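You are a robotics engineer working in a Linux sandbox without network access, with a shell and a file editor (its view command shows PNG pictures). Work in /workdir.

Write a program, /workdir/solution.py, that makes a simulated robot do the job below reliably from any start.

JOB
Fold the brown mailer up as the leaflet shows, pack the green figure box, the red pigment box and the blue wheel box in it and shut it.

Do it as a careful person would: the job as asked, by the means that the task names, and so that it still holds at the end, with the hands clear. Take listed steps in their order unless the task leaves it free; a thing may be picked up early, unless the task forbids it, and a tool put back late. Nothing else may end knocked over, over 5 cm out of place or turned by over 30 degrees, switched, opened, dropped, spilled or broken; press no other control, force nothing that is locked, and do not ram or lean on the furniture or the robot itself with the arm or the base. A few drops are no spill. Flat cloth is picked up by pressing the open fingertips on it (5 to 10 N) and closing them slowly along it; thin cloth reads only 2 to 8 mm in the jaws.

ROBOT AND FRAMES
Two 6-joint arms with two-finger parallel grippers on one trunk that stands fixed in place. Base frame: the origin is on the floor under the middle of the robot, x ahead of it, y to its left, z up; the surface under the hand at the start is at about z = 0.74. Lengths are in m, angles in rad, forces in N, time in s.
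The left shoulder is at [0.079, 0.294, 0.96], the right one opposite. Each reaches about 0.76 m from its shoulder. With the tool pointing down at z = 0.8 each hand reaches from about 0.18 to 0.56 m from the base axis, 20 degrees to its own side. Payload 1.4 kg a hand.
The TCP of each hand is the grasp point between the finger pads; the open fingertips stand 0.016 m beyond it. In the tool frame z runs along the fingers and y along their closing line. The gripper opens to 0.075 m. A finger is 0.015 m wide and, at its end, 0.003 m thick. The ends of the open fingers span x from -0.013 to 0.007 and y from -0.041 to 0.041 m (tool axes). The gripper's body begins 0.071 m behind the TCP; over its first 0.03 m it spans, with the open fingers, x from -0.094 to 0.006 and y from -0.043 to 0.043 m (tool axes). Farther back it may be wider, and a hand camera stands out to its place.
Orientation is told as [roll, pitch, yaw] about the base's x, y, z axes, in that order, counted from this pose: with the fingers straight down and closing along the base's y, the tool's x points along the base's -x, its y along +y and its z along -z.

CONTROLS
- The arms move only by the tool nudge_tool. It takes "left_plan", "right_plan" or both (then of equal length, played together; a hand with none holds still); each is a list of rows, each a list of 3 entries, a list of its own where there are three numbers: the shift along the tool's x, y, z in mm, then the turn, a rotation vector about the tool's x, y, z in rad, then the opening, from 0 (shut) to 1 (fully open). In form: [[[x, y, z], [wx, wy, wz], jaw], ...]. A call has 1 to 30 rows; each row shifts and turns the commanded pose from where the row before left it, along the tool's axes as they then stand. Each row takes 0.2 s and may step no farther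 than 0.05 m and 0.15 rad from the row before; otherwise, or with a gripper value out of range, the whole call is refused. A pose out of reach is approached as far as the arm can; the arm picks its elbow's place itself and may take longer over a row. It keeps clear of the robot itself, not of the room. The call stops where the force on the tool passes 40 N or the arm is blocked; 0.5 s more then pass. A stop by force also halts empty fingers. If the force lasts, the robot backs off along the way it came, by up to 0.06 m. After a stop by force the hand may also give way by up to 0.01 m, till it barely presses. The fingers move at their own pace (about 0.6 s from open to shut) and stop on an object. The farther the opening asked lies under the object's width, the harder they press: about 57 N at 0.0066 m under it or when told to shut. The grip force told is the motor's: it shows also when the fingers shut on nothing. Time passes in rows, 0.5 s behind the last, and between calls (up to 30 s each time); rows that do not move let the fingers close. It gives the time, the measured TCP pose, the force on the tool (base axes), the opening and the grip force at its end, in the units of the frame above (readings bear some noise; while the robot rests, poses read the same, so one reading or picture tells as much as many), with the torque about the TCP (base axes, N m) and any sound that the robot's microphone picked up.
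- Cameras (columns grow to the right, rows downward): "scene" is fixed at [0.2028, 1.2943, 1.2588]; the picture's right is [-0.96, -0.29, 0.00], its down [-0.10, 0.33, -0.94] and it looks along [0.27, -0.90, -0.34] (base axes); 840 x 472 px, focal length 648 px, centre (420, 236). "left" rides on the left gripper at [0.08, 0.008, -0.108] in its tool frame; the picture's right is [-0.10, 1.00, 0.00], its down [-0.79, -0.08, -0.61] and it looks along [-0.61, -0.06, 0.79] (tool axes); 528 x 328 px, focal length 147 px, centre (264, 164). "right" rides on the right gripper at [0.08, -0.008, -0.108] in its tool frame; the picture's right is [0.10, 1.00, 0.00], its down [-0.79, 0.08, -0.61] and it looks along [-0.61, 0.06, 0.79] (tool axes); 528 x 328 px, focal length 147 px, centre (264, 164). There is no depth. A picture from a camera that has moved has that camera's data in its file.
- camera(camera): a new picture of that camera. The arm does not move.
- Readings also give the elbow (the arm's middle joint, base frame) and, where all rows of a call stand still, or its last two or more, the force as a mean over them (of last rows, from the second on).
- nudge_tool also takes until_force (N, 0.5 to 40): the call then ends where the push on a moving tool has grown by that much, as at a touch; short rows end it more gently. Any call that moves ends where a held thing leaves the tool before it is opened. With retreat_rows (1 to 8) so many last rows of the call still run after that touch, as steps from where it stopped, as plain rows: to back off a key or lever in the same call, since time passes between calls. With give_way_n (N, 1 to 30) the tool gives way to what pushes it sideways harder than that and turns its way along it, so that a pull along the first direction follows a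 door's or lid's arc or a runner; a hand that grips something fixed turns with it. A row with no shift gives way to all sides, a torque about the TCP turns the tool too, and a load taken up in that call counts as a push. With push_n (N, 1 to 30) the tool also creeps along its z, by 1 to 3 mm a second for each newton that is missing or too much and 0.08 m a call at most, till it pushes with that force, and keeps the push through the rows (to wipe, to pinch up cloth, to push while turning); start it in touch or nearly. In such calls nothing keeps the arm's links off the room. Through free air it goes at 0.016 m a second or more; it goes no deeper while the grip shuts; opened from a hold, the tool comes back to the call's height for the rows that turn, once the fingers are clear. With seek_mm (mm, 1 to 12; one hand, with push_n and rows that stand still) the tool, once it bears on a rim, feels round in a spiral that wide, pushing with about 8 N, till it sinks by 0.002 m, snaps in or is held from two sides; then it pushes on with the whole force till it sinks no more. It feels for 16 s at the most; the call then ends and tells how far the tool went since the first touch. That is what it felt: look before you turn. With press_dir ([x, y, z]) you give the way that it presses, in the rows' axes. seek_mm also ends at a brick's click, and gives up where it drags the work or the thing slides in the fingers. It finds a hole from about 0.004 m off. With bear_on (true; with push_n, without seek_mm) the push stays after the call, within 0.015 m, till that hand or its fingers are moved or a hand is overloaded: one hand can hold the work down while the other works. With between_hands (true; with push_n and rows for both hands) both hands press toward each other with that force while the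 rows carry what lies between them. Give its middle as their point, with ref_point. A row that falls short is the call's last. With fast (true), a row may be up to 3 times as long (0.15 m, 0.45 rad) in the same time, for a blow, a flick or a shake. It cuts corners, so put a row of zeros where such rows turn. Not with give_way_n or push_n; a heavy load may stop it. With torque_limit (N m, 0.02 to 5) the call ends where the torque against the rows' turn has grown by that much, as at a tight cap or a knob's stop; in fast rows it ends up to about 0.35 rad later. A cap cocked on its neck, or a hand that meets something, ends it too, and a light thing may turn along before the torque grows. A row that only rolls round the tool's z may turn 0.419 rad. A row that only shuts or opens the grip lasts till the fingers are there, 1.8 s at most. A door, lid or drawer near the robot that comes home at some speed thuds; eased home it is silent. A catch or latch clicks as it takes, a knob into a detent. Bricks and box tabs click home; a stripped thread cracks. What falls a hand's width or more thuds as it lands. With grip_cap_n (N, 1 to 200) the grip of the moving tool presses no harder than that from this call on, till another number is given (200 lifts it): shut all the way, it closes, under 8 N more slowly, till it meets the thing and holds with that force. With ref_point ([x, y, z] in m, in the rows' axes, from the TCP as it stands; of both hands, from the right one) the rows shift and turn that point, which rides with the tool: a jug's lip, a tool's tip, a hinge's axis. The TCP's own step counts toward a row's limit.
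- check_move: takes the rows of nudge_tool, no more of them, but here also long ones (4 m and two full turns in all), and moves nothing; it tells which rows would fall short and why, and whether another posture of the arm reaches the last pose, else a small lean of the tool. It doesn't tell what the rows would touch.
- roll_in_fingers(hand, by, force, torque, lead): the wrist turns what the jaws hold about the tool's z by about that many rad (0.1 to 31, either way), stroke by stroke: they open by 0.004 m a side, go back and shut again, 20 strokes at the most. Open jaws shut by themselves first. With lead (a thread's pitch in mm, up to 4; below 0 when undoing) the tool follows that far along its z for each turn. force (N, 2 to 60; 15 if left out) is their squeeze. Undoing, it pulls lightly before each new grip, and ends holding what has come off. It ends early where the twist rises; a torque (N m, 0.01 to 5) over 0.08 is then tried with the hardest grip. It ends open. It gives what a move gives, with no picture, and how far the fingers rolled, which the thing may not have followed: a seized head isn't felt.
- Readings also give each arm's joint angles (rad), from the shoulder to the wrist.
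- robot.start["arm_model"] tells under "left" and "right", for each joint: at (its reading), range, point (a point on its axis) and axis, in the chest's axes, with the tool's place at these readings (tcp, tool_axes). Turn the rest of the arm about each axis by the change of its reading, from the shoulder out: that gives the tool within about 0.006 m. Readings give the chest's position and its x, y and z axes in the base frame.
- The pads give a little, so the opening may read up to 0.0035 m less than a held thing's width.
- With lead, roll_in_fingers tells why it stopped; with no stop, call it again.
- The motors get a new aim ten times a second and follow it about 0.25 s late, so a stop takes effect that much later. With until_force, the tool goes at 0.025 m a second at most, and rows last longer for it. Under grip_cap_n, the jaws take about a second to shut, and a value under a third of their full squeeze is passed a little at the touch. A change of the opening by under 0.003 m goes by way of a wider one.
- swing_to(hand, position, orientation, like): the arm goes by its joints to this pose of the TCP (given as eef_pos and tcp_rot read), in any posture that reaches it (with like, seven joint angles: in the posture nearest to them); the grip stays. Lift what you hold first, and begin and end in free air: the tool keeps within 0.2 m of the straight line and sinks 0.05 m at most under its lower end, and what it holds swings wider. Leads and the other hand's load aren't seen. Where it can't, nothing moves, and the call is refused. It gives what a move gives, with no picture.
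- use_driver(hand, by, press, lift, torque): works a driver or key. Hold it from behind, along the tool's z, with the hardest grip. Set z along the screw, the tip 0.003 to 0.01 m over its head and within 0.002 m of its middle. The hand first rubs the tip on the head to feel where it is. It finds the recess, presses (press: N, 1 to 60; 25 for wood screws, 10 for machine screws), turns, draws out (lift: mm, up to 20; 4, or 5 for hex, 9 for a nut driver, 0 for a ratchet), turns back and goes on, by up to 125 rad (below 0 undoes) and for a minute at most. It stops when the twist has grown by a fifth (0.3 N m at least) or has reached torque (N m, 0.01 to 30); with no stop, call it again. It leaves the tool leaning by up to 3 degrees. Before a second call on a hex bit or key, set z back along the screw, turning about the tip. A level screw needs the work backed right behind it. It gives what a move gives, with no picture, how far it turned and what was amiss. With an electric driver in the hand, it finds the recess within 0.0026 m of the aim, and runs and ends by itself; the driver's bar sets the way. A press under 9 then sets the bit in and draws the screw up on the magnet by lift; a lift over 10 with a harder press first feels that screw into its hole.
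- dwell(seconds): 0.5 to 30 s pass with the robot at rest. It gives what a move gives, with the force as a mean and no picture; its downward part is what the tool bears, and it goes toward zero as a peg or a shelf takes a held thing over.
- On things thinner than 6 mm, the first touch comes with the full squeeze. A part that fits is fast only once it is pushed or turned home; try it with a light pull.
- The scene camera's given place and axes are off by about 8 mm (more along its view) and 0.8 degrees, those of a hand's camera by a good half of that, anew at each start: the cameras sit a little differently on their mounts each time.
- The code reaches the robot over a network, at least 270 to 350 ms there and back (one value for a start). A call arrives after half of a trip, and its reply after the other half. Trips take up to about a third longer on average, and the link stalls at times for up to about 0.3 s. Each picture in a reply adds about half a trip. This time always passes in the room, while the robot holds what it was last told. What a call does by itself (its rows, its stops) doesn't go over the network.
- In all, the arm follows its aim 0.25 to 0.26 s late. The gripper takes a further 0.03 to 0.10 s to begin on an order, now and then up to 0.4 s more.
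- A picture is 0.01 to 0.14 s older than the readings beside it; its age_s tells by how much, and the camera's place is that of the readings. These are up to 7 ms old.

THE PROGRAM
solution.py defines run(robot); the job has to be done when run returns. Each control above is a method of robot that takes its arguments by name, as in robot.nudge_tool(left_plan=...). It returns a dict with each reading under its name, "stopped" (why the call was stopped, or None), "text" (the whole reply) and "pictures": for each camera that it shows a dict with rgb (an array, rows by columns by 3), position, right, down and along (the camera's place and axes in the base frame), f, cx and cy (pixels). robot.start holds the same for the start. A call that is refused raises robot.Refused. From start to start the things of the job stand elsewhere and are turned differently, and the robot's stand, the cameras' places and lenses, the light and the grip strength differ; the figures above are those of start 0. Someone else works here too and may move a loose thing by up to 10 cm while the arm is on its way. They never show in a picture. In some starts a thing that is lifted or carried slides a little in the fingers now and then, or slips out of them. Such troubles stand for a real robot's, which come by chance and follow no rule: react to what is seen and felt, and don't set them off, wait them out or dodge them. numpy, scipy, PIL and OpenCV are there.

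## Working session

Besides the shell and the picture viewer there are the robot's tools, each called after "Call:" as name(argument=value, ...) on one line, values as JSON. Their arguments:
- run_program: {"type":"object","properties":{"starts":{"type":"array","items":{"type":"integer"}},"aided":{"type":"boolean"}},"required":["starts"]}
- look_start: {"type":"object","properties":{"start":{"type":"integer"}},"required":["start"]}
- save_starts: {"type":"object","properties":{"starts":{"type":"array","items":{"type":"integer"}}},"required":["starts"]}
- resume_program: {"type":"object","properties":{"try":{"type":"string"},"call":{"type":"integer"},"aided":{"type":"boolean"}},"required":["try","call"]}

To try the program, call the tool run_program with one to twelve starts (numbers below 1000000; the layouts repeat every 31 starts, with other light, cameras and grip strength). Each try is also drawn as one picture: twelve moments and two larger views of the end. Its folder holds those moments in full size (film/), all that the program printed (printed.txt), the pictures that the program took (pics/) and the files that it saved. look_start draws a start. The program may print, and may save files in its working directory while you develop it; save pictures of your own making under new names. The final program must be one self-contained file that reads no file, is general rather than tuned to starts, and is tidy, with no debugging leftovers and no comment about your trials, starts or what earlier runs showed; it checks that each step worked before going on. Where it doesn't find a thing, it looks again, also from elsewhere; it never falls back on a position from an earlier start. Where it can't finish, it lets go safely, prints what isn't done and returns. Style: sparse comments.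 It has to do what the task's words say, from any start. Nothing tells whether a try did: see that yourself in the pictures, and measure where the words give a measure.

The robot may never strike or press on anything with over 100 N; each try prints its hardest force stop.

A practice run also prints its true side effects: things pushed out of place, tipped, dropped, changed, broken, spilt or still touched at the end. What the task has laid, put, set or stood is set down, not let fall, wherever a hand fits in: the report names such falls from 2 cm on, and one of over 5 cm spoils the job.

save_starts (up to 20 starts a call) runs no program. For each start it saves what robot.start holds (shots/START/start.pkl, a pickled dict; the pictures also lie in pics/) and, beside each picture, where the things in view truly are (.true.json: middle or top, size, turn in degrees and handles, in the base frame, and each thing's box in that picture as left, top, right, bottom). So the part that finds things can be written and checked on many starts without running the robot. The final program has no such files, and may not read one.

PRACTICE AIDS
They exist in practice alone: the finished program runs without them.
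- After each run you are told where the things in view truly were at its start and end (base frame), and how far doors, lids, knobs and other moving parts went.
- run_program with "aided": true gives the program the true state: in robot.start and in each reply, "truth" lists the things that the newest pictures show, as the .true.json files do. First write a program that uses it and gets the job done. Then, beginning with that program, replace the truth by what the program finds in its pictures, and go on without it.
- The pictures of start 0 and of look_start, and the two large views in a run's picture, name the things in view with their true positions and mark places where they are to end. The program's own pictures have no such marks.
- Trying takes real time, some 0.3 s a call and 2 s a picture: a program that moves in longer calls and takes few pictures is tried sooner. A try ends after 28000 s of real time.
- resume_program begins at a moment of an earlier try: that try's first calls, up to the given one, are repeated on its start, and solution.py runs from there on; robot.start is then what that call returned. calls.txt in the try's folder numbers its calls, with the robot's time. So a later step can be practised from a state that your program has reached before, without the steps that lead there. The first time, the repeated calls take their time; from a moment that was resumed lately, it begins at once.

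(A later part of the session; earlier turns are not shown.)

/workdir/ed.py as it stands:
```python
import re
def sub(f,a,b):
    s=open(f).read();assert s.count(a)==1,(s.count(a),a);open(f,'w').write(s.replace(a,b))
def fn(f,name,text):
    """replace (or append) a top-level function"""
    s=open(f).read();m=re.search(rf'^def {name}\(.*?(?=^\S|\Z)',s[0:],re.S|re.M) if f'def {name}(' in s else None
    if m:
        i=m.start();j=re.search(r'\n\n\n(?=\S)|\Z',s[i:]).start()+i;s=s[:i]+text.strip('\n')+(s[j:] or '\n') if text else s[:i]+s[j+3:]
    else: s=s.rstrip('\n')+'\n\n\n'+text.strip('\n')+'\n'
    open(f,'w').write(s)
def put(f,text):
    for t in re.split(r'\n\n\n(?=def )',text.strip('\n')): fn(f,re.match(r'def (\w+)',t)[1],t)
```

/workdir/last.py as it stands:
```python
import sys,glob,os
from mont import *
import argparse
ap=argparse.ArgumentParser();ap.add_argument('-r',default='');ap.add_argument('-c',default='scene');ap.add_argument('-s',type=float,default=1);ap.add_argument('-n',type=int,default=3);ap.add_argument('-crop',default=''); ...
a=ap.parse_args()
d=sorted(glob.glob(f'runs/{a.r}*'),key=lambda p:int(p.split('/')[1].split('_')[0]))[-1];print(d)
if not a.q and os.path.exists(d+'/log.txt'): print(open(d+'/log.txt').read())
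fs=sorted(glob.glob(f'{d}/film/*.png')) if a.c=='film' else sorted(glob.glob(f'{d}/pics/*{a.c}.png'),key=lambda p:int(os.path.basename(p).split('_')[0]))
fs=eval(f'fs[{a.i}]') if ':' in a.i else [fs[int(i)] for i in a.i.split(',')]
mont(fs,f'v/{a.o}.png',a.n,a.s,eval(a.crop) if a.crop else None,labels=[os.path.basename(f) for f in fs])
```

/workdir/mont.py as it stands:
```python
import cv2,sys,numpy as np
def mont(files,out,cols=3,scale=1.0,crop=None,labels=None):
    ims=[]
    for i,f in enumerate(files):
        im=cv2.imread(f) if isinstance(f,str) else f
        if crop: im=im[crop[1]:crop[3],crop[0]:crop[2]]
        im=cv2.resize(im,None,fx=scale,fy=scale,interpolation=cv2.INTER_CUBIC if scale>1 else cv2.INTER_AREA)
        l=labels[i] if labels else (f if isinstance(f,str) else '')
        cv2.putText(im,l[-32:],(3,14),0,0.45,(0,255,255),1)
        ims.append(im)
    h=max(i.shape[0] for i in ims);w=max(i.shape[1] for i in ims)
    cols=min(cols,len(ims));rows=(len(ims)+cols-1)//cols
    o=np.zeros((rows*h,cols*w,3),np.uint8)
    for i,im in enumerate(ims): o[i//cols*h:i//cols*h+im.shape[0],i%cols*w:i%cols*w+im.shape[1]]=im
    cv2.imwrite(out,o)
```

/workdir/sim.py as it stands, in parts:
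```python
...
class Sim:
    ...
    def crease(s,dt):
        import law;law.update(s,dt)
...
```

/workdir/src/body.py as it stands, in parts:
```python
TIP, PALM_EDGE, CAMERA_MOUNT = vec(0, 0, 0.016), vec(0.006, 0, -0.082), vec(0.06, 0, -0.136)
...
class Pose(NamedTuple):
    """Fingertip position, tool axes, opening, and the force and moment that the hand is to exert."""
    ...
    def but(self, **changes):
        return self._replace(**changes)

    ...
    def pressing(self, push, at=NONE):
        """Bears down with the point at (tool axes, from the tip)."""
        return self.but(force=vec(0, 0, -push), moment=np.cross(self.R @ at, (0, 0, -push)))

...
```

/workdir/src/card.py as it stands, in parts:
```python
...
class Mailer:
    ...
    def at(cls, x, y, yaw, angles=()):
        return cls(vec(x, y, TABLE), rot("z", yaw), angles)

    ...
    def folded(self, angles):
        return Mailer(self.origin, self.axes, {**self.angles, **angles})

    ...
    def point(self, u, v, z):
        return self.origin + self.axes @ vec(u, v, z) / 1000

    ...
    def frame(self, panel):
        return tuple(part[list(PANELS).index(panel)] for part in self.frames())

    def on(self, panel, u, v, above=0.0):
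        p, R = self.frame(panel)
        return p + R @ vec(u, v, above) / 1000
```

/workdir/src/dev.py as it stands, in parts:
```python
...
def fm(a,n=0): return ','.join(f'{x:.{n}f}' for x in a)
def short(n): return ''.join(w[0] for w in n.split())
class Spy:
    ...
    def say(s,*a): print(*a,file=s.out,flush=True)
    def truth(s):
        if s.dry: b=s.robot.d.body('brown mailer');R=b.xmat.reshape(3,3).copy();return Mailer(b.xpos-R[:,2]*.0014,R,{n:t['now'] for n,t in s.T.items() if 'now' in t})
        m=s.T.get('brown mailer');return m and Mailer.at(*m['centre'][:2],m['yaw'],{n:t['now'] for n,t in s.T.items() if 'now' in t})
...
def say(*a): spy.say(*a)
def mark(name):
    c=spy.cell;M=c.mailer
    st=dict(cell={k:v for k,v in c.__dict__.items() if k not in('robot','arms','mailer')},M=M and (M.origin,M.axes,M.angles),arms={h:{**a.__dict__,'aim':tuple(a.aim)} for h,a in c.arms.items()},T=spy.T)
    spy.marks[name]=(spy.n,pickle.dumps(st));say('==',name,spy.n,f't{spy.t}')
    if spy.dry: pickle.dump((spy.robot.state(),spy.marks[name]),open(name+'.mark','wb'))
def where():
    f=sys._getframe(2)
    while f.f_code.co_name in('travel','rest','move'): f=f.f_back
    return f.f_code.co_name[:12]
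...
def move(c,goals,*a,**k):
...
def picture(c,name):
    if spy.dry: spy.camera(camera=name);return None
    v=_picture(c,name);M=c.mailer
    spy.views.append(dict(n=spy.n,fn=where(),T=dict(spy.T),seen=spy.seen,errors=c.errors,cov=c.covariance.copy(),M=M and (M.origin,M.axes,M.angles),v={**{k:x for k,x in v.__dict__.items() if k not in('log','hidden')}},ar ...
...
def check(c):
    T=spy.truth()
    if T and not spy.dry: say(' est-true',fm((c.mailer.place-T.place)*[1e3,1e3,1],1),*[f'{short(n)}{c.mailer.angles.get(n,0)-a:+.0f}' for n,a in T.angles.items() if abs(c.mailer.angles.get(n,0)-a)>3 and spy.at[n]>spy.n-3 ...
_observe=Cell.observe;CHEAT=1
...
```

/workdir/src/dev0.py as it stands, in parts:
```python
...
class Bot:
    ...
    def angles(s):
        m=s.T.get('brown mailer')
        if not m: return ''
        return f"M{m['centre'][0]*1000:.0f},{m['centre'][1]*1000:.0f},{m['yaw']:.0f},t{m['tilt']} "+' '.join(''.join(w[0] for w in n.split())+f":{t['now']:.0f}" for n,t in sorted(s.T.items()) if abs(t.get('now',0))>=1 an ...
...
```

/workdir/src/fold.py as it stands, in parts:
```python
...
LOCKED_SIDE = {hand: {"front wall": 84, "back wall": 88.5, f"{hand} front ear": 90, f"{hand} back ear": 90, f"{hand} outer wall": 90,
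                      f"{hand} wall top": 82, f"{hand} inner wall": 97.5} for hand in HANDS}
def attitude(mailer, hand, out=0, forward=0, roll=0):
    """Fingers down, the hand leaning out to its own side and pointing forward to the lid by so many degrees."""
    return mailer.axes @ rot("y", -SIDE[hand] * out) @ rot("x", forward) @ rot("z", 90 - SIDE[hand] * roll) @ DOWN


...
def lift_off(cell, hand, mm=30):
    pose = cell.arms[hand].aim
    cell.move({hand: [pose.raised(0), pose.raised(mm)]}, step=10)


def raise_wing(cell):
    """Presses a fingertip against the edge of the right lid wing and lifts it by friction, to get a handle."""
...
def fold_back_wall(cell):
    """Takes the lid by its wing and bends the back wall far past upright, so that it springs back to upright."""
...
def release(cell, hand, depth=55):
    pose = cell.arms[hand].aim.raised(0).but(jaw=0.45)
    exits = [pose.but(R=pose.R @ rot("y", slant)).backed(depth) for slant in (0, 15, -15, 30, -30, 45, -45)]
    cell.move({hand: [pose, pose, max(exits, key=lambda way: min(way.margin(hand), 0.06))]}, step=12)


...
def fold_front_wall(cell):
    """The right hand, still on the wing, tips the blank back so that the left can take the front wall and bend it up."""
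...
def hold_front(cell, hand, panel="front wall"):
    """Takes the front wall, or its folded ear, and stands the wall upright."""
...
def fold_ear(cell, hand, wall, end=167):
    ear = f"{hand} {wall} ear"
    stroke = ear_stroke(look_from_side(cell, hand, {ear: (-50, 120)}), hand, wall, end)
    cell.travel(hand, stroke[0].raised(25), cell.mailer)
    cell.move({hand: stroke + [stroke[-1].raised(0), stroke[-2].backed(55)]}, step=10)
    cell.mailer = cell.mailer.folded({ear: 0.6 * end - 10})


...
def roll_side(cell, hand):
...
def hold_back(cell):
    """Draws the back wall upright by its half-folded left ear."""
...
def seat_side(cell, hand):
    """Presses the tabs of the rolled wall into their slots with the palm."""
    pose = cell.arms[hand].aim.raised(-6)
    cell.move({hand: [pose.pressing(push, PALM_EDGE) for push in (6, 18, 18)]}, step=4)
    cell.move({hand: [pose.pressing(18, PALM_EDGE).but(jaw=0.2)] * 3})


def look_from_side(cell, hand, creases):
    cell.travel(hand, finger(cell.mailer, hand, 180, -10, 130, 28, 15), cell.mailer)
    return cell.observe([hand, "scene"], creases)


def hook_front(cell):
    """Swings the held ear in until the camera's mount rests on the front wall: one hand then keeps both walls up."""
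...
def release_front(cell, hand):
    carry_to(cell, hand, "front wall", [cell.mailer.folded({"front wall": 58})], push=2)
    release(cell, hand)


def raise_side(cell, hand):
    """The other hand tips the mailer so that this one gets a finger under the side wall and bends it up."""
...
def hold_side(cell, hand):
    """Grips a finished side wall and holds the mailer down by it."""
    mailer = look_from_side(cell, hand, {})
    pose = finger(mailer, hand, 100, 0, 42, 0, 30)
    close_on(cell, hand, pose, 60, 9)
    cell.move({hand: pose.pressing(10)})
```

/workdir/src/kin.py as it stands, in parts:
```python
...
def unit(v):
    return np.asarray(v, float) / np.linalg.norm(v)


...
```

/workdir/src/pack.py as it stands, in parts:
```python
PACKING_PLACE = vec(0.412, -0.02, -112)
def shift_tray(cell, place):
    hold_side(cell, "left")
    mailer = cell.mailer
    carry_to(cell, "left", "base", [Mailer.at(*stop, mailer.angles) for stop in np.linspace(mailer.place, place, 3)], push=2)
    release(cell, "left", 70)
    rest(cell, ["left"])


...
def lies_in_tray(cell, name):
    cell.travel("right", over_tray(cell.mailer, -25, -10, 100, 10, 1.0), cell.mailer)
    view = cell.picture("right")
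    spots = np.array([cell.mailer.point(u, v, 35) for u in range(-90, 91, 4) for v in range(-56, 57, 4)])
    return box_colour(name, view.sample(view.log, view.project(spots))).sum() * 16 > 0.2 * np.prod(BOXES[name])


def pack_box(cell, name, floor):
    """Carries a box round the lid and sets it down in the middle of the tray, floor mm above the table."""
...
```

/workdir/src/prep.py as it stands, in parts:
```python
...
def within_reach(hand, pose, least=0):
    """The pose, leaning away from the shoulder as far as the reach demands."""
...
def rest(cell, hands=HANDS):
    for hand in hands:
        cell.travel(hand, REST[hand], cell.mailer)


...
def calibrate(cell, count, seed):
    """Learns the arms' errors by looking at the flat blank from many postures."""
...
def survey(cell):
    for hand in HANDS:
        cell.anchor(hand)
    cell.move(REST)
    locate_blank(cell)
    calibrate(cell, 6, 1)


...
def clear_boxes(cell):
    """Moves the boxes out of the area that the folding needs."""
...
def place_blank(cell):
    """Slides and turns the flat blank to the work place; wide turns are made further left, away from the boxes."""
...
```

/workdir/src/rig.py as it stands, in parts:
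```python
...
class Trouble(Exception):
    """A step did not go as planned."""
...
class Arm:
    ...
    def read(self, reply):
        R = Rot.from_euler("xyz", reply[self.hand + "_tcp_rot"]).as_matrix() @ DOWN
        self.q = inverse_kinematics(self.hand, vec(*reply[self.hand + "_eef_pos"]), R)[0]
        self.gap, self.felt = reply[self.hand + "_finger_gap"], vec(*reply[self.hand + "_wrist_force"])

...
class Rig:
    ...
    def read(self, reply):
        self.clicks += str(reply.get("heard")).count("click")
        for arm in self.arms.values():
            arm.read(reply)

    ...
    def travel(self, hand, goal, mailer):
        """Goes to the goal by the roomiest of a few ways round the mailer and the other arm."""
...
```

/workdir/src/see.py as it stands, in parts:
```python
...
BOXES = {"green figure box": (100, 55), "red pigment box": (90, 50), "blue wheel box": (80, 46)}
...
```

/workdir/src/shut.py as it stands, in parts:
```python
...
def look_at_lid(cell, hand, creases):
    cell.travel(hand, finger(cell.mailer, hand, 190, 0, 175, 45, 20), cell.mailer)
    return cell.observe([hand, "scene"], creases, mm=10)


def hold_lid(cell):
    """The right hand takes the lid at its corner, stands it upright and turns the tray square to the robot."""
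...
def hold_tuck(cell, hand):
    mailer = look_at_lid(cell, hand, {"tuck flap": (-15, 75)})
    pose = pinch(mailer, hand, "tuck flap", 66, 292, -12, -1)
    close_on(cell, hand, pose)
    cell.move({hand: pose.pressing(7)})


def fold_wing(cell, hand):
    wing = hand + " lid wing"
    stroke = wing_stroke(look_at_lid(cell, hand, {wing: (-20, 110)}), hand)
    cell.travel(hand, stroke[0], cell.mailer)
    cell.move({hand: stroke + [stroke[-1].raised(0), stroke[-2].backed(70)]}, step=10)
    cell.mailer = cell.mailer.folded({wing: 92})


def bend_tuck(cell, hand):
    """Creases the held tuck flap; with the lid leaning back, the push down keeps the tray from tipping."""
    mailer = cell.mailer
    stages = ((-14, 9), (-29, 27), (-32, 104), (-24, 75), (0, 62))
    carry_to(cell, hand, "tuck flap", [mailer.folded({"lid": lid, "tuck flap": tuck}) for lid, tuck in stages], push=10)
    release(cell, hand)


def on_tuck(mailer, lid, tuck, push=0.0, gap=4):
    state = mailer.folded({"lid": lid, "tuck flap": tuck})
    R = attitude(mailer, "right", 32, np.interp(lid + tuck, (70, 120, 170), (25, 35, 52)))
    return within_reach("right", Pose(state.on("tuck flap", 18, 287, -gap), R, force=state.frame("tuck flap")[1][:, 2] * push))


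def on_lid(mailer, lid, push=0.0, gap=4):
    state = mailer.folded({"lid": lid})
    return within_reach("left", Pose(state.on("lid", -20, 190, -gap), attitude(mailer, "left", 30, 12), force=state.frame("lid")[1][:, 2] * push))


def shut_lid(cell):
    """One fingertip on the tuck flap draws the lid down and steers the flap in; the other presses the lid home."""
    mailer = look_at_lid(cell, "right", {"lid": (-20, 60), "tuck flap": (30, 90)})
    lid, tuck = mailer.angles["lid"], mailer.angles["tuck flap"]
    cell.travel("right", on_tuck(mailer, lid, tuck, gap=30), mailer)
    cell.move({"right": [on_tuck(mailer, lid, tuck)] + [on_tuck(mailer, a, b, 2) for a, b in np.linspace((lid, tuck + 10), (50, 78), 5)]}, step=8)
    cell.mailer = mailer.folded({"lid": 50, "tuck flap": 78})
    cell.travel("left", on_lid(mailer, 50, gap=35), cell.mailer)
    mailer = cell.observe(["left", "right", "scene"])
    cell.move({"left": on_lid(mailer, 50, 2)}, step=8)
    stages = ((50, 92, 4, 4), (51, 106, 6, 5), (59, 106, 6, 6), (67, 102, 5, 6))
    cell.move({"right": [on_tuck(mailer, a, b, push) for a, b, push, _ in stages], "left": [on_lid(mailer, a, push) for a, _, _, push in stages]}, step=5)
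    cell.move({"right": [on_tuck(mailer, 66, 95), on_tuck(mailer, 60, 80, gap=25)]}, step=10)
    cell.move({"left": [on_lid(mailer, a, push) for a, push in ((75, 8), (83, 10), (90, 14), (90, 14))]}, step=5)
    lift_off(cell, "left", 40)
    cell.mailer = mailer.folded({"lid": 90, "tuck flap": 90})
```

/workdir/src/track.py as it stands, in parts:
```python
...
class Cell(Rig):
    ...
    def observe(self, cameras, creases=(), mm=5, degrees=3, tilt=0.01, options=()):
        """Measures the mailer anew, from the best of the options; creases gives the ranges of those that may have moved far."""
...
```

```bash
cd /workdir && ./lg | sed 's/ GRE.*//; s/ BLU.*//'
```

```text
# runs/078_start21
start fw:84 lfe:90 rfe:90 low:90 row:90 lwt:81 bw:89 rwt:82 riw:98 liw:98 lbe:90 rbe:90 llw:89 l:-6 rlw:88 M:406,-4,-91,0
carry_to L-66,100,225 e-1,4,-2 F-2,3,11 g2.1 l:-15 tf:11
carry_to L-67,128,212 e-2,4,-3 F-1,0,9 g2.1 l:-30 tf:30
carry_to L-66,97,188 e-1,4,5 F1,2,10 g2.1 l:-18 tf:105 M:406,-4,-91,9
carry_to L-68,92,201 e-3,7,-3 F1,2,7 g2.1 l:-29 tf:84 M:405,-4,-90,0
carry_to L-66,37,211 e-1,5,1 F1,2,8 g2.1 l:-4 tf:70 M:403,-3,-91,0
release L-119,22,213 e-0,0,-1 F2,0,-1 g34 l:-1 tf:55
== t 403 t987.0
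 est-true -0.4,3.1,0.3 llw+3 s0.69
shut_lid R18,48,218 e0,2,1 F-1,1,1 
shut_lid R19,40,206 e1,-3,-7 F-0,2,1 l:9
shut_lid R18,11,198 e0,-0,-5 F0,2,2 l:21
shut_lid R18,-13,185 e0,3,-1 F-1,1,1 l:31 tf:59
shut_lid R18,-33,166 e0,6,2 F1,2,1 l:42 tf:62
shut_lid R19,-48,141 e1,7,4 F1,-0,2 l:54 tf:67
 est-true -0.0,3.4,0.6 llw+5 rlw-5 s0.60
shut_lid L-21,24,113 e-1,0,-1 F1,3,1 
shut_lid L-23,16,110 e-3,-8,-4 F-1,0,2 R20,-53,124 e2,-3,-7 F0,-3,2 l:63
shut_lid L-23,16,108 e-3,-8,-5 F1,3,2 R25,-42,117 e7,3,-7 F0,-2,1 l:67 M:414,-3,-86,0
shut_lid L-24,8,98 e-4,-11,-10 F-0,1,2 R25,-40,108 e7,11,-0 F-0,-1,-1 l:77 tf:56
shut_lid L-26,1,90 e-6,-13,-11 F2,3,2 R23,-41,98 e5,15,5 F0,0,1 bw:91 l:82 tf:53
shut_lid R17,-59,98 e-1,1,1 F0,-0,-1 
shut_lid R17,-80,129 e-1,-0,0 F-0,1,-1 
shut_lid L-26,0,85 e-6,-11,-9 F-1,2,8 l:85 tf:38
shut_lid L-26,0,82 e-6,-8,-4 F-2,-0,13 tf:24
shut_lid L-26,1,80 e-6,-7,-0 F-4,-1,19 l:88 tf:6
shut_lid L-26,1,80 e-6,-7,-0 F-4,-1,19 
lift_off L-22,7,117 e-2,-0,-2 F1,-0,-1 l:64 tf:28
main R220,-41,238 e-1,0,-2 F1,-1,-1 l:55 tf:36 M:418,-7,-83,0
== end 432 t1038.1
```

```bash
cd /workdir && python - <<'E'
from ed import *
f='src/shut.py'
put(f,'''
def on_tuck(mailer, lid, tuck, push=0.0, gap=4):
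    """The right fingertip on the tuck flap, pushing toward the lid's crease."""
    tip = mailer.folded({"lid": lid, "tuck flap": tuck}).on("tuck flap", 0, 295, -gap)
    R = attitude(mailer, "right", 32, np.interp(lid + tuck, (70, 120, 170), (25, 35, 52)))
    return within_reach("right", Pose(tip, R, force=push * unit(mailer.point(0, 62, 85) - tip)))


def on_lid(mailer, hand, lid, along, push=0.0, gap=4):
    state = mailer.folded({"lid": lid})
    return within_reach(hand, Pose(state.on("lid", 0, 134 + along, -gap), attitude(mailer, hand, 32, 12), force=state.frame("lid")[1][:, 2] * push))


def shut_lid(cell):
    """One fingertip on the tuck flap draws the lid down and steers the flap in; the other keeps the tray from sliding."""
    mailer = look_at_lid(cell, "right", {"lid": (-20, 60), "tuck flap": (30, 90)})
    lid, tuck = mailer.angles["lid"], mailer.angles["tuck flap"]
    cell.travel("right", on_tuck(mailer, lid, tuck, gap=30), mailer)
    cell.move({"right": [on_tuck(mailer, lid, tuck)] + [on_tuck(mailer, a, b, 1) for a, b in np.linspace((lid, tuck + 8), (48, 70), 5)]}, step=8)
    cell.mailer = mailer.folded({"lid": 48, "tuck flap": 66})
    cell.travel("left", on_lid(mailer, "left", 48, 20, gap=35), cell.mailer)
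    mailer = cell.observe(["left", "right", "scene"])
    cell.move({"left": on_lid(mailer, "left", 48, 20, 2)}, step=8)
    stages = ((48, 85, 3.5), (49, 106, 6), (58, 106, 6), (65, 103, 5.5))
    cell.move({"right": [on_tuck(mailer, *stage) for stage in stages],
               "left": [on_lid(mailer, "left", lid, 20, push + 1) for lid, _, push in stages]}, step=5)
    cell.move({"right": [on_tuck(mailer, 64, 96), on_tuck(mailer, 58, 90, gap=12)], "left": on_lid(mailer, "left", 68, 20, 4)}, step=10)
    cell.move({"right": [on_lid(mailer, "right", 60, 135, gap=20)] + [on_lid(mailer, "right", lid, 92, push) for lid, push in ((60, 0), (75, 2), (90, 5), (90, 10), (90, 10))]}, step=8)
    lift_off(cell, "left", 40)
    lift_off(cell, "right", 40)
    cell.mailer = mailer.folded({"lid": 90, "tuck flap": 90})
''')
E
./x 'shut_lid(c);rest(c);c.picture("scene")' -r 078:t -s shut_lid
```

```text
resume 078_start21 403
```

Call:
resume_program(try="078_start21", call=403, aided=true)

```text
start 21: the program ran to its end; ended at 1045 s after 32 calls; force stops 0; side effects: none; picture: runs/079_start21/film.png
truly, at the start (base frame, m): brown mailer middle [0.433, 0.253, 0.741], turned -86.0 degrees; green figure box middle [0.36, -0.09, 0.748], turned -18.0 degrees; brown mailer inside top [0.437, 0.253, 0.743], turned -86.0 degrees; red pigment box middle [0.724, -0.081, 0.748], turned 67.0 degrees; blue wheel box middle [0.598, -0.004, 0.748], turned -85.0 degrees; brown mailer front wall middle [0.335, 0.246, 0.741], turned to 0.0 degrees (shut 90.0, open 0.0); brown mailer left front ear middle [0.327, 0.373, 0.741], turned to -0.0 degrees (shut 90.0, open 0.0); brown mailer right front ear middle [0.346, 0.118, 0.741], turned to -0.0 degrees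 (shut 90.0, open 0.0); brown mailer left outer wall middle [0.423, 0.392, 0.741], turned to 0.0 degrees (shut 90.0, open 0.0); brown mailer right outer wall middle [0.443, 0.113, 0.741], turned to 0.0 degrees (shut 90.0, open 0.0); brown mailer left wall top middle [0.42, 0.432, 0.741], turned to 0.0 degrees (shut 90.0, open 0.0); brown mailer back wall middle [0.531, 0.26, 0.741], turned to -0.0 degrees (shut 90.0, open 0.0); brown mailer right wall top middle [0.446, 0.073, 0.741], turned to 0.0 degrees (shut 90.0, open 0.0); brown mailer right inner wall middle [0.449, 0.034, 0.741], turned to 0.0 degrees (shut 90.0, open 0.0); brown mailer left inner wall middle [0.417, 0.471, 0.741], turned to 0.0 degrees (shut 90.0, open 0.0); brown mailer left back ear middle [0.52, 0.387, 0.741], turned to 0.0 degrees (shut 90.0, open 0.0)
truly, at the end (base frame, m): brown mailer middle [0.457, -0.002, 0.741], turned -84.0 degrees; green figure box middle [0.454, -0.019, 0.751], turned 95.0 degrees; red pigment box middle [0.455, -0.015, 0.767], turned 94.0 degrees; blue wheel box middle [0.455, -0.013, 0.783], turned 94.0 degrees; brown mailer right lid wing middle [0.463, -0.094, 0.832], turned to 88.4 degrees (shut 90.0, open 0.0); brown mailer right wall top middle [0.466, -0.101, 0.815], turned to 81.6 degrees (shut 90.0, open 0.0); brown mailer tuck flap middle [0.397, -0.007, 0.876], turned to 67.5 degrees (shut 90.0, open 0.0); brown mailer right outer wall middle [0.467, -0.105, 0.778], turned to 89.7 degrees (shut 90.0, open 0.0); brown mailer right inner wall middle [0.466, -0.098, 0.78], turned to 97.8 degrees (shut 90.0, open 0.0); brown mailer left lid wing middle [0.445, 0.09, 0.832], turned to 88.7 degrees (shut 90.0, open 0.0); brown mailer left wall top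 middle [0.447, 0.098, 0.815], turned to 81.3 degrees (shut 90.0, open 0.0); brown mailer lid middle [0.472, 0.0, 0.853], turned to 49.7 degrees (shut 90.0, open 0.0); brown mailer left front ear middle [0.409, 0.094, 0.779], turned to 89.8 degrees (shut 90.0, open 0.0); brown mailer left outer wall middle [0.447, 0.101, 0.778], turned to 89.7 degrees (shut 90.0, open 0.0); brown mailer front wall middle [0.392, -0.008, 0.778], turned to 83.7 degrees (shut 90.0, open 0.0)
truly, parts that move: brown mailer front wall turns from 90 (shut) to 0 (open) degrees: 0 at the start, 0 to 83.7 on the way, 83.7 at the end; brown mailer left front ear turns from 90 (shut) to 0 (open) degrees: -0 at the start, -0 to 89.9 on the way, 89.8 at the end; brown mailer right front ear turns from 90 (shut) to 0 (open) degrees: -0 at the start, -0 to 89.9 on the way, 89.8 at the end; brown mailer left outer wall turns from 90 (shut) to 0 (open) degrees: 0 at the start, 0 to 89.7 on the way, 89.7 at the end; brown mailer right outer wall turns from 90 (shut) to 0 (open) degrees: 0 at the start, 0 to 89.7 on the way, 89.7 at the end; brown mailer left wall top turns from 90 (shut) to 0 (open) degrees: 0 at the start, 0 to 81.4 on the way, 81.3 at the end; brown mailer back wall turns from 90 (shut) to 0 (open) degrees: -0 at the start, -0 to 91.1 on the way, 90.3 at the end; brown mailer right wall top turns from 90 (shut) to 0 (open) degrees: 0 at the start, 0 to 81.7 on the way, 81.6 at the end
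```

```bash
cd /workdir && ./lg | sed 's/ GRE.*//; s/ BLU.*//'
```

```text
# runs/079_start21
start fw:84 lfe:90 rfe:90 low:90 row:90 lwt:81 bw:89 rwt:82 riw:98 liw:98 lbe:90 rbe:90 llw:89 rlw:88 tf:55 M:403,-3,-91,0
 est-true -0.6,3.2,0.3 llw+3 s0.69
shut_lid R0,42,223 e0,2,1 F-1,1,0 
shut_lid R1,39,214 e1,3,-4 F-1,1,0 l:5
shut_lid R-0,11,208 e-0,5,1 F-1,1,1 l:15
shut_lid R-2,-14,195 e-2,8,5 F-1,2,0 l:23 tf:63
shut_lid R-2,-35,176 e-2,10,7 F-0,1,1 l:33 tf:67
shut_lid R-2,-51,153 e-2,11,11 F0,1,1 l:43 tf:71
 est-true -0.8,4.7,0.6 s0.47
shut_lid L-1,58,93 e-1,6,2 F-0,0,2 
shut_lid L-0,58,92 e-0,6,2 F-1,5,3 R1,-49,135 e1,7,3 F1,-3,2 l:46 tf:88
shut_lid L0,57,92 e0,6,1 F0,5,5 R1,-38,126 e1,8,5 F1,-3,3 tf:113
shut_lid L-0,57,90 e-0,8,1 F0,5,5 R0,-40,113 e0,13,10 F2,-5,3 l:53 tf:121
shut_lid L-0,57,88 e-0,9,1 F1,4,5 R-2,-44,101 e-2,13,12 F1,-2,1 l:57
shut_lid L-0,56,88 e-0,9,2 F1,3,4 R-5,-60,98 e-5,1,5 F1,-1,-1 tf:99
shut_lid L0,57,88 e0,10,2 F-0,3,3 R-4,-69,117 e-4,0,4 F0,-0,-0 bw:91 l:52 tf:82
shut_lid R-2,-45,161 e-2,-4,-1 F1,-2,0 l:34 tf:79 M:400,-3,-91,0
shut_lid R-5,-34,139 e-5,-22,13 F2,-6,7 l:51 tf:97 M:401,-3,-91,10
shut_lid R-1,-60,99 e-1,-36,-5 F-2,-5,3 l:76 tf:71 M:405,-4,-89,10
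shut_lid R7,-59,72 e7,-31,-9 F2,-3,7 l:80 tf:64 M:423,-7,-82,0
shut_lid R11,-66,62 e11,-38,-19 F1,-4,9 tf:59
shut_lid R11,-67,62 e11,-38,-19 F0,-3,9 
lift_off L-2,47,124 e-2,0,-2 F0,2,-1 
lift_off R-2,-28,120 e-2,-0,-1 F-0,0,-1 l:59 tf:67 M:456,0,-85,0
main L-299,-44,242 e-1,0,2 F0,0,-0 l:55
main R223,-40,241 e1,0,1 F0,-1,-0 l:50 M:457,-2,-84,0
== end 435 t1044.7
```

```bash
cd /workdir && python - <<'E'
from ed import *
f='src/shut.py'
put(f,'''
def on_tuck(mailer, lid, tuck, back=0.0, down=0.0, gap=4):
    tip = mailer.folded({"lid": lid, "tuck flap": tuck}).on("tuck flap", 0, 293, -gap)
    R = attitude(mailer, "right", 32, np.interp(lid + tuck, (70, 120, 170), (25, 35, 52)))
    return within_reach("right", Pose(tip, R, force=mailer.axes @ (0, back, -down)))


def shut_lid(cell):
    """One fingertip on the tuck flap draws the lid down and steers the flap in; the other keeps the tray from sliding."""
    mailer = look_at_lid(cell, "right", {"lid": (-20, 60), "tuck flap": (30, 90)})
    lid, tuck = mailer.angles["lid"], mailer.angles["tuck flap"]
    cell.travel("right", on_tuck(mailer, lid, tuck, gap=30), mailer)
    cell.move({"right": [on_tuck(mailer, lid, tuck)] + [on_tuck(mailer, *stage) for stage in np.linspace((lid, tuck + 8, 0, 1), (48, 68, 0, 2), 5)]}, step=8)
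    cell.mailer = mailer.folded({"lid": 48, "tuck flap": 66})
    cell.travel("left", on_lid(mailer, "left", 48, 22, gap=35), cell.mailer)
    cell.move({"left": on_lid(mailer, "left", 48, 22, 2)}, step=8)
    stages = ((48, 85, 2, 2.5), (50, 104, 3, 3), (60, 104, 3, 3.5), (69, 100, 3, 4))
    cell.move({"right": [on_tuck(mailer, *stage) for stage in stages],
               "left": [on_lid(mailer, "left", lid, 22, 2 * down) for lid, _, _, down in stages]}, step=5)
    cell.move({"right": [on_tuck(mailer, 67, 94, 0, 2), on_tuck(mailer, 58, 90, gap=12)]}, step=10)
    cell.move({"right": [on_lid(mailer, "right", 60, 135, gap=20)] + [on_lid(mailer, "right", lid, 92, push) for lid, push in ((60, 0), (75, 2), (90, 5), (90, 10), (90, 10))]}, step=8)
    lift_off(cell, "left", 40)
    lift_off(cell, "right", 40)
    cell.mailer = mailer.folded({"lid": 90, "tuck flap": 90})
''')
E
./x 'shut_lid(c);rest(c);c.picture("scene")' -r 078:t -s shut_lid
```

```text
resume 078_start21 403
```

Call:
resume_program(try="078_start21", call=403, aided=true)

```text
start 21: the program ran to its end; ended at 1043 s after 29 calls; force stops 0; side effects: none; picture: runs/080_start21/film.png
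truly, at the start (base frame, m): brown mailer middle [0.433, 0.253, 0.741], turned -86.0 degrees; green figure box middle [0.36, -0.09, 0.748], turned -18.0 degrees; brown mailer inside top [0.437, 0.253, 0.743], turned -86.0 degrees; red pigment box middle [0.724, -0.081, 0.748], turned 67.0 degrees; blue wheel box middle [0.598, -0.004, 0.748], turned -85.0 degrees; brown mailer front wall middle [0.335, 0.246, 0.741], turned to 0.0 degrees (shut 90.0, open 0.0); brown mailer left front ear middle [0.327, 0.373, 0.741], turned to -0.0 degrees (shut 90.0, open 0.0); brown mailer right front ear middle [0.346, 0.118, 0.741], turned to -0.0 degrees (shut 90.0, open 0.0); brown mailer left outer wall middle [0.423, 0.392, 0.741], turned to 0.0 degrees (shut 90.0, open 0.0); brown mailer right outer wall middle [0.443, 0.113, 0.741], turned to 0.0 degrees (shut 90.0, open 0.0); brown mailer left wall top middle [0.42, 0.432, 0.741], turned to 0.0 degrees (shut 90.0, open 0.0); brown mailer back wall middle [0.531, 0.26, 0.741], turned to -0.0 degrees (shut 90.0, open 0.0); brown mailer right wall top middle [0.446, 0.073, 0.741], turned to 0.0 degrees (shut 90.0, open 0.0); brown mailer right inner wall middle [0.449, 0.034, 0.741], turned to 0.0 degrees (shut 90.0, open 0.0); brown mailer left inner wall middle [0.417, 0.471, 0.741], turned to 0.0 degrees (shut 90.0, open 0.0); brown mailer left back ear middle [0.52, 0.387, 0.741], turned to 0.0 degrees (shut 90.0, open 0.0)
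truly, at the end (base frame, m): brown mailer middle [0.399, -0.003, 0.741], turned -90.0 degrees; green figure box middle [0.395, -0.019, 0.751], turned 90.0 degrees; red pigment box middle [0.396, -0.015, 0.767], turned 88.0 degrees; blue wheel box middle [0.395, -0.013, 0.783], turned 89.0 degrees; brown mailer right lid wing middle [0.394, -0.095, 0.826], turned to 88.6 degrees (shut 90.0, open 0.0); brown mailer right wall top middle [0.399, -0.103, 0.815], turned to 81.4 degrees (shut 90.0, open 0.0); brown mailer tuck flap middle [0.328, -0.003, 0.886], turned to 27.0 degrees (shut 90.0, open 0.0); brown mailer right outer wall middle [0.399, -0.106, 0.778], turned to 89.7 degrees (shut 90.0, open 0.0); brown mailer right inner wall middle [0.399, -0.099, 0.78], turned to 98.0 degrees (shut 90.0, open 0.0); brown mailer lid middle [0.41, -0.003, 0.848], turned to 54.7 degrees (shut 90.0, open 0.0); brown mailer left lid wing middle [0.395, 0.09, 0.826], turned to 88.8 degrees (shut 90.0, open 0.0); brown mailer left wall top middle [0.4, 0.098, 0.815], turned to 81.2 degrees (shut 90.0, open 0.0); brown mailer left front ear middle [0.362, 0.097, 0.78], turned to 89.8 degrees (shut 90.0, open 0.0); brown mailer left outer wall middle [0.4, 0.101, 0.778], turned to 89.7 degrees (shut 90.0, open 0.0); brown mailer left back ear middle [0.433, 0.097, 0.776], turned to 89.6 degrees (shut 90.0, open 0.0); brown mailer front wall middle [0.334, -0.003, 0.778], turned to 83.6 degrees (shut 90.0, open 0.0)
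truly, parts that move: brown mailer front wall turns from 90 (shut) to 0 (open) degrees: 0 at the start, 0 to 84 on the way, 83.6 at the end; brown mailer left front ear turns from 90 (shut) to 0 (open) degrees: -0 at the start, -0 to 89.8 on the way, 89.8 at the end; brown mailer right front ear turns from 90 (shut) to 0 (open) degrees: -0 at the start, -0 to 89.8 on the way, 89.8 at the end; brown mailer left outer wall turns from 90 (shut) to 0 (open) degrees: 0 at the start, 0 to 89.7 on the way, 89.7 at the end; brown mailer right outer wall turns from 90 (shut) to 0 (open) degrees: 0 at the start, 0 to 89.7 on the way, 89.7 at the end; brown mailer left wall top turns from 90 (shut) to 0 (open) degrees: 0 at the start, 0 to 81.4 on the way, 81.2 at the end; brown mailer back wall turns from 90 (shut) to 0 (open) degrees: -0 at the start, -0 to 91.1 on the way, 91 at the end; brown mailer right wall top turns from 90 (shut) to 0 (open) degrees: 0 at the start, 0 to 81.6 on the way, 81.4 at the end
```

```bash
cd /workdir && ./lg | sed 's/ GRE.*//; s/ BLU.*//'
```

```text
# runs/080_start21
start fw:84 lfe:90 rfe:90 low:90 row:90 lwt:81 bw:89 rwt:82 riw:98 liw:98 lbe:90 rbe:90 llw:89 rlw:88 tf:55 M:403,-3,-91,0
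 est-true -0.5,3.1,0.3 llw+3 s0.68
shut_lid R0,44,221 e0,3,0 F-1,2,0 
shut_lid R1,40,213 e1,2,-3 F-1,0,0 l:5
shut_lid R-1,11,206 e-1,3,-2 F0,0,1 l:17
shut_lid R-0,-17,191 e-0,3,-1 F-1,2,-0 l:27 tf:62
shut_lid R0,-40,170 e0,3,0 F-0,1,1 l:38
shut_lid R0,-60,143 e0,1,-1 F0,1,0 l:50 tf:66
shut_lid L-1,55,94 e-1,4,2 F1,3,2 
shut_lid L0,53,93 e0,2,1 F0,5,4 R3,-60,124 e3,-5,-10 F-0,-1,2 l:55 tf:79
shut_lid L0,50,92 e0,1,0 F1,3,4 R2,-57,108 e2,-9,-13 F-0,-4,2 l:60 tf:95
shut_lid L2,52,91 e2,5,2 F-1,4,6 R-3,-56,102 e-3,-2,1 F4,-9,9 RED:400,-15,767,86,0
shut_lid L2,55,89 e2,10,3 F-1,3,6 R-10,-59,96 e-10,0,13 F4,-9,11 
shut_lid R-6,-69,86 e-6,-6,-3 F-2,-0,-0 bw:91 l:63 tf:90
shut_lid R-0,-72,111 e-0,-4,-4 F-1,-1,-1 l:61 tf:67
shut_lid R-0,-40,159 e-0,1,-2 F1,-1,-0 tf:55
shut_lid R0,-12,124 e0,1,-2 F1,-2,0 
shut_lid R0,-26,99 e0,-2,-5 F-0,-0,1 l:77 M:400,-2,-90,0
shut_lid R1,-28,83 e1,0,2 F3,-0,10 l:86 tf:25
shut_lid R1,-27,82 e1,1,1 F3,-1,12 tf:12
shut_lid R1,-27,81 e1,1,1 F2,0,12 tf:10
lift_off L-1,45,124 e-1,-0,-3 F-0,-0,-1 tf:8
lift_off R-1,-25,121 e-1,3,0 F-1,1,-1 l:64 tf:27
main R220,-40,241 e-1,-0,1 F-0,0,-0 l:55
== end 432 t1042.9
```

```bash
cd /workdir && python - <<'E'
from ed import *
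f='src/shut.py'
fn(f,'shut_lid','')
s=open(f).read()
put(f,'''
def on_tuck(mailer, lid, tuck, gap=4):
    tip = mailer.folded({"lid": lid, "tuck flap": tuck}).on("tuck flap", 0, 292, -gap)
    return within_reach("right", Pose(tip, attitude(mailer, "right", 32, np.interp(lid + tuck, (70, 120, 170), (25, 35, 52)))))


def steer(cell, hand, poses):
    """Follows the poses, adding what force it takes to keep the fingertip on them."""
    arm = cell.arms[hand]
    for pose in poses:
        cell.move({hand: pose.but(force=np.clip(arm.aim.force + 220 * (arm.aim.tip - arm.pose.tip), -7, 7))}, step=8)


def shut_lid(cell):
    """One fingertip on the tuck flap draws the lid down and steers the flap in; the other keeps the tray from sliding."""
    mailer = look_at_lid(cell, "right", {"lid": (-20, 60), "tuck flap": (30, 90)})
    lid, tuck = mailer.angles["lid"], mailer.angles["tuck flap"]
    cell.travel("right", on_tuck(mailer, lid, tuck, gap=30), mailer)
    cell.move({"right": [on_tuck(mailer, *stage).pressing(1.5) for stage in np.linspace((lid, tuck), (45, 68), 5)]}, step=8)
    cell.mailer = mailer.folded({"lid": 45, "tuck flap": 66})
    cell.travel("left", on_lid(mailer, "left", 48, 22, gap=35), cell.mailer)
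    cell.move({"left": [on_lid(mailer, "left", 48, 20), on_lid(mailer, "left", 50, 20, 5)]}, step=8)
    stages = ((44, 82), (44, 96), (44, 107), (46, 108), (50, 108), (55, 108), (60, 107), (65, 104), (68, 101), (68, 100))
    steer(cell, "right", [on_tuck(mailer, *stage) for stage in stages])
    cell.move({"right": [on_tuck(mailer, 67, 94).pressing(1), on_tuck(mailer, 58, 90, gap=12)], "left": on_lid(mailer, "left", 68, 20, 6)}, step=10)
    cell.move({"right": [on_lid(mailer, "right", 60, 135, gap=20)] + [on_lid(mailer, "right", lid, 92, push) for lid, push in ((60, 0), (75, 2), (90, 5), (90, 10), (90, 10))]}, step=8)
    lift_off(cell, "left", 40)
    lift_off(cell, "right", 40)
    cell.mailer = mailer.folded({"lid": 90, "tuck flap": 90})
''')
E
./x 'shut_lid(c);rest(c);c.picture("scene")' -r 078:t -s shut_lid
```

```text
resume 078_start21 403
```

Call:
resume_program(try="078_start21", call=403, aided=true)

```text
start 21: the program ran to its end; ended at 1049 s after 35 calls; force stops 0; side effects: none; picture: runs/081_start21/film.png
truly, at the start (base frame, m): brown mailer middle [0.433, 0.253, 0.741], turned -86.0 degrees; green figure box middle [0.36, -0.09, 0.748], turned -18.0 degrees; brown mailer inside top [0.437, 0.253, 0.743], turned -86.0 degrees; red pigment box middle [0.724, -0.081, 0.748], turned 67.0 degrees; blue wheel box middle [0.598, -0.004, 0.748], turned -85.0 degrees; brown mailer front wall middle [0.335, 0.246, 0.741], turned to 0.0 degrees (shut 90.0, open 0.0); brown mailer left front ear middle [0.327, 0.373, 0.741], turned to -0.0 degrees (shut 90.0, open 0.0); brown mailer right front ear middle [0.346, 0.118, 0.741], turned to -0.0 degrees (shut 90.0, open 0.0); brown mailer left outer wall middle [0.423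, 0.392, 0.741], turned to 0.0 degrees (shut 90.0, open 0.0); brown mailer right outer wall middle [0.443, 0.113, 0.741], turned to 0.0 degrees (shut 90.0, open 0.0); brown mailer left wall top middle [0.42, 0.432, 0.741], turned to 0.0 degrees (shut 90.0, open 0.0); brown mailer back wall middle [0.531, 0.26, 0.741], turned to -0.0 degrees (shut 90.0, open 0.0); brown mailer right wall top middle [0.446, 0.073, 0.741], turned to 0.0 degrees (shut 90.0, open 0.0); brown mailer right inner wall middle [0.449, 0.034, 0.741], turned to 0.0 degrees (shut 90.0, open 0.0); brown mailer left inner wall middle [0.417, 0.471, 0.741], turned to 0.0 degrees (shut 90.0, open 0.0); brown mailer left back ear middle [0.52, 0.387, 0.741], turned to 0.0 degrees (shut 90.0, open 0.0)
truly, at the end (base frame, m): brown mailer middle [0.403, -0.004, 0.741], turned -90.0 degrees; green figure box middle [0.398, -0.02, 0.751], turned 89.0 degrees; brown mailer inside top [0.407, -0.004, 0.743], turned -90.0 degrees; red pigment box middle [0.398, -0.017, 0.767], turned 88.0 degrees; blue wheel box middle [0.398, -0.014, 0.783], turned 89.0 degrees; brown mailer right wall top middle [0.403, -0.104, 0.815], turned to 81.5 degrees (shut 90.0, open 0.0); brown mailer right lid wing middle [0.404, -0.096, 0.785], turned to 89.2 degrees (shut 90.0, open 0.0); brown mailer right outer wall middle [0.403, -0.107, 0.778], turned to 89.7 degrees (shut 90.0, open 0.0); brown mailer right inner wall middle [0.403, -0.1, 0.78], turned to 97.8 degrees (shut 90.0, open 0.0); brown mailer left wall top middle [0.403, 0.096, 0.815], turned to 81.3 degrees (shut 90.0, open 0.0); brown mailer lid middle [0.403, -0.004, 0.812], turned to 91.2 degrees (shut 90.0, open 0.0); brown mailer left front ear middle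 [0.365, 0.096, 0.78], turned to 89.8 degrees (shut 90.0, open 0.0); brown mailer left outer wall middle [0.403, 0.1, 0.778], turned to 89.7 degrees (shut 90.0, open 0.0); brown mailer left lid wing middle [0.404, 0.089, 0.785], turned to 89.2 degrees (shut 90.0, open 0.0); brown mailer left inner wall middle [0.403, 0.093, 0.78], turned to 98.1 degrees (shut 90.0, open 0.0); brown mailer left back ear middle [0.436, 0.096, 0.776], turned to 89.6 degrees (shut 90.0, open 0.0)
truly, parts that move: brown mailer front wall turns from 90 (shut) to 0 (open) degrees: 0 at the start, 0 to 83.7 on the way, 83.6 at the end; brown mailer left front ear turns from 90 (shut) to 0 (open) degrees: -0 at the start, -0 to 89.8 on the way, 89.8 at the end; brown mailer right front ear turns from 90 (shut) to 0 (open) degrees: -0 at the start, -0 to 89.9 on the way, 89.9 at the end; brown mailer left outer wall turns from 90 (shut) to 0 (open) degrees: 0 at the start, 0 to 89.7 on the way, 89.7 at the end; brown mailer right outer wall turns from 90 (shut) to 0 (open) degrees: 0 at the start, 0 to 89.7 on the way, 89.7 at the end; brown mailer left wall top turns from 90 (shut) to 0 (open) degrees: 0 at the start, 0 to 81.4 on the way, 81.3 at the end; brown mailer back wall turns from 90 (shut) to 0 (open) degrees: -0 at the start, -0 to 91.1 on the way, 91 at the end; brown mailer right wall top turns from 90 (shut) to 0 (open) degrees: 0 at the start, 0 to 81.6 on the way, 81.5 at the end
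```

```bash
cd /workdir && ./lg | sed 's/ GRE.*//; s/ BLU.*//'
```

```text
# runs/081_start21
start fw:84 lfe:90 rfe:90 low:90 row:90 lwt:81 bw:89 rwt:82 riw:98 liw:98 lbe:90 rbe:90 llw:89 rlw:88 tf:55 M:403,-3,-91,0
 est-true -0.5,3.1,0.3 llw+3 s0.68
shut_lid R3,42,214 e3,1,-6 F-1,2,0 l:4
shut_lid R1,14,208 e1,2,-4 F-1,1,0 l:15
shut_lid R-1,-13,195 e-1,2,-1 F-0,0,1 l:24 tf:61
shut_lid R-1,-34,176 e-1,4,1 F-0,2,0 l:35 tf:64
shut_lid R-1,-53,153 e-1,3,2 F-0,0,1 l:46 tf:66
shut_lid L0,57,93 e0,5,2 F0,2,0 
shut_lid L1,57,92 e1,5,2 F1,4,4 bw:91
steer R0,-58,139 e0,-7,-6 F1,-0,1 l:48 tf:72
steer R1,-50,131 e1,-4,-5 F1,-4,3 tf:92
steer R-0,-37,136 e-0,4,4 F2,-3,3 l:41 tf:111
steer R-1,-39,131 e-1,3,3 F2,-3,4 l:44
steer R-2,-47,118 e-2,-2,-3 F0,-3,2 l:52
steer R-2,-50,110 e-2,-1,-1 F-0,-3,3 l:56
steer R-3,-53,103 e-3,-1,1 F-0,-3,2 l:60 tf:108
steer R-3,-57,92 e-3,-1,0 F-1,-3,2 l:66 tf:105
steer R1,-59,84 e1,-0,-2 F-1,-4,3 l:68 tf:101
steer R2,-59,82 e2,-0,-4 F-0,-1,-0 
shut_lid L-3,46,88 e-3,-1,3 F-2,2,8 R2,-65,84 e2,-2,-6 F0,-0,-2 
shut_lid L-3,46,88 e-3,-1,3 F-1,2,7 R-1,-67,115 e-1,0,-0 F0,0,-1 
shut_lid R-0,-42,159 e-0,-1,-2 F1,-2,-1 
shut_lid R-1,-12,124 e-1,0,-2 F1,-0,-0 
shut_lid R1,-23,100 e1,0,-4 F-0,1,2 l:76 tf:98
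shut_lid R4,-29,75 e4,-1,-5 F3,-0,8 l:91 tf:88
shut_lid R4,-28,76 e4,-0,-5 F2,1,12 
shut_lid R4,-28,76 e4,-0,-5 F2,0,14 
lift_off L-1,48,124 e-1,1,-2 F-1,-1,-1 
lift_off R1,-27,120 e1,1,-1 F1,0,-0 
== end 438 t1047.9
```

```bash
cd /workdir && cp -r src bak/src_081 && python last.py -c film -i=4:12 -q -n 4 -s 1 -crop '(300,100,620,340)'; cat runs/081*/printed.txt | tail -5
```

```text
runs/081_start21
```

View /workdir/v/a.png

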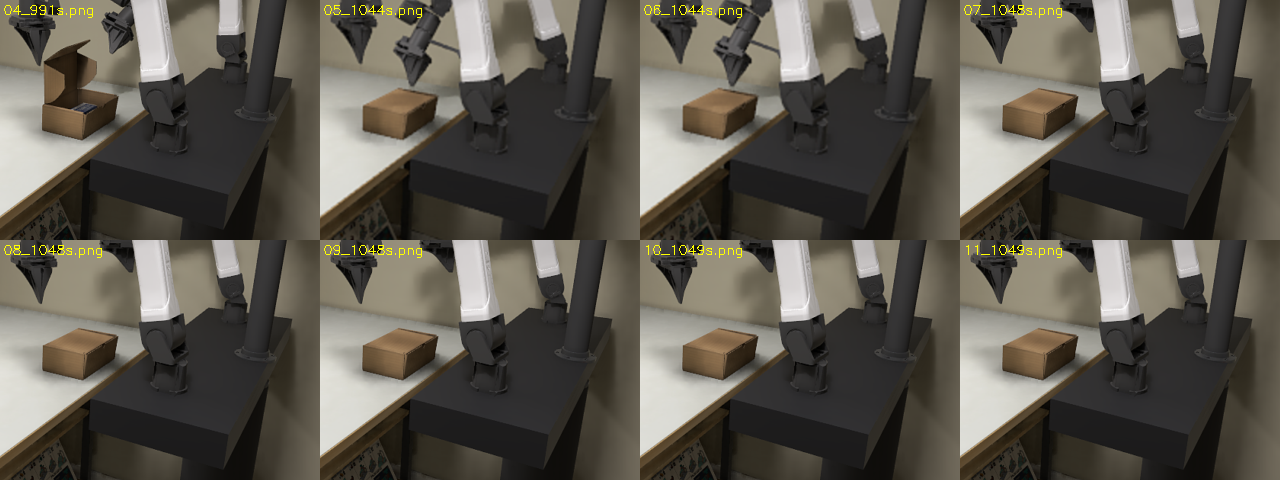

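```bash
cd /workdir && python - <<'E'
from ed import *
f='src/fold.py'
sub(f,'''    cell.move({hand: [pose.pressing(18, PALM_EDGE).but(jaw=0.2)] * 3})
''','''    cell.move({hand: [pose.pressing(18, PALM_EDGE).but(jaw=0.2)] * 3})
    if cell.clicks == 0:
        raise Trouble(f"the {hand} wall's tabs did not click home")
    cell.clicks = 0
    cell.mailer = cell.mailer.folded(LOCKED_SIDE[hand])
    cell.locked |= set(LOCKED_SIDE[hand])
''')
f='src/dev.py'
sub(f,"CHEAT=1","CHEAT=0")
sub(f,"def where():",'''def chain(c,first=0,last=99):
    for i,s in list(enumerate(CHAIN))[first:last]:
        try: exec(s,globals(),dict(c=c))
        finally:
            T=spy.truth();now={short(n):a for n,a in T.angles.items()};say('##',i,s[:22],fm(T.place*[1e3,1e3,1]),*[f'{k}:{a:.0f}' for k,a in now.items() if abs(a-spy.seen_angles.get(k,0))>3]);spy.seen_angles=now
        mark(str(i+1))
Spy.seen_angles={}
CHAIN="""survey(c)
clear_boxes(c)
place_blank(c);calibrate(c,9,2)
raise_wing(c)
fold_back_wall(c)
fold_front_wall(c)
hold_front(c,"left");fold_ear(c,"right","front");release_front(c,"left")
hold_front(c,"right");fold_ear(c,"left","back",120)
hold_back(c);release(c,"right")
fold_ear(c,"right","back")
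raise_side(c,"right")
hook_front(c)
roll_side(c,"right");seat_side(c,"right")
release(c,"right",70);rest(c,["right"]);release(c,"left",80);rest(c,["left"]);hold_side(c,"right")
fold_ear(c,"left","front");fold_ear(c,"left","back")
raise_side(c,"left");roll_side(c,"left");seat_side(c,"left");release(c,"left",70);release(c,"right",70);rest(c)
shift_tray(c,PACKING_PLACE);look_from_side(c,"right",{})
for i,n in enumerate(BOXES): pack_box(c,n,3+16*i);say(n,lies_in_tray(c,n))
hold_lid(c);fold_wing(c,"left")
hold_tuck(c,"left");release(c,"right");fold_wing(c,"right")
rest(c,["right"]);bend_tuck(c,"left");rest(c,["left"])
shut_lid(c);rest(c);c.picture("scene")""".split('\\n')
def where():''')
sub(f,">3 and spy.at[n]>spy.n-3",">5 and spy.at[n]>spy.n-3")
E
cat > sm <<'E'
#!/bin/sh
# ./sm [run]: step summary
n=${1:-$(ls runs | tail -1 | cut -c1-3)}; for d in runs/${n}*; do echo "# $d"; grep -E '^##|TROUBLE|TXT|Error|False' $d/log.txt | sed 's/^## //' | cut -c1-170; done
E
chmod +x sm; ./x 'chain(c)'
```

```text
(no output)
```

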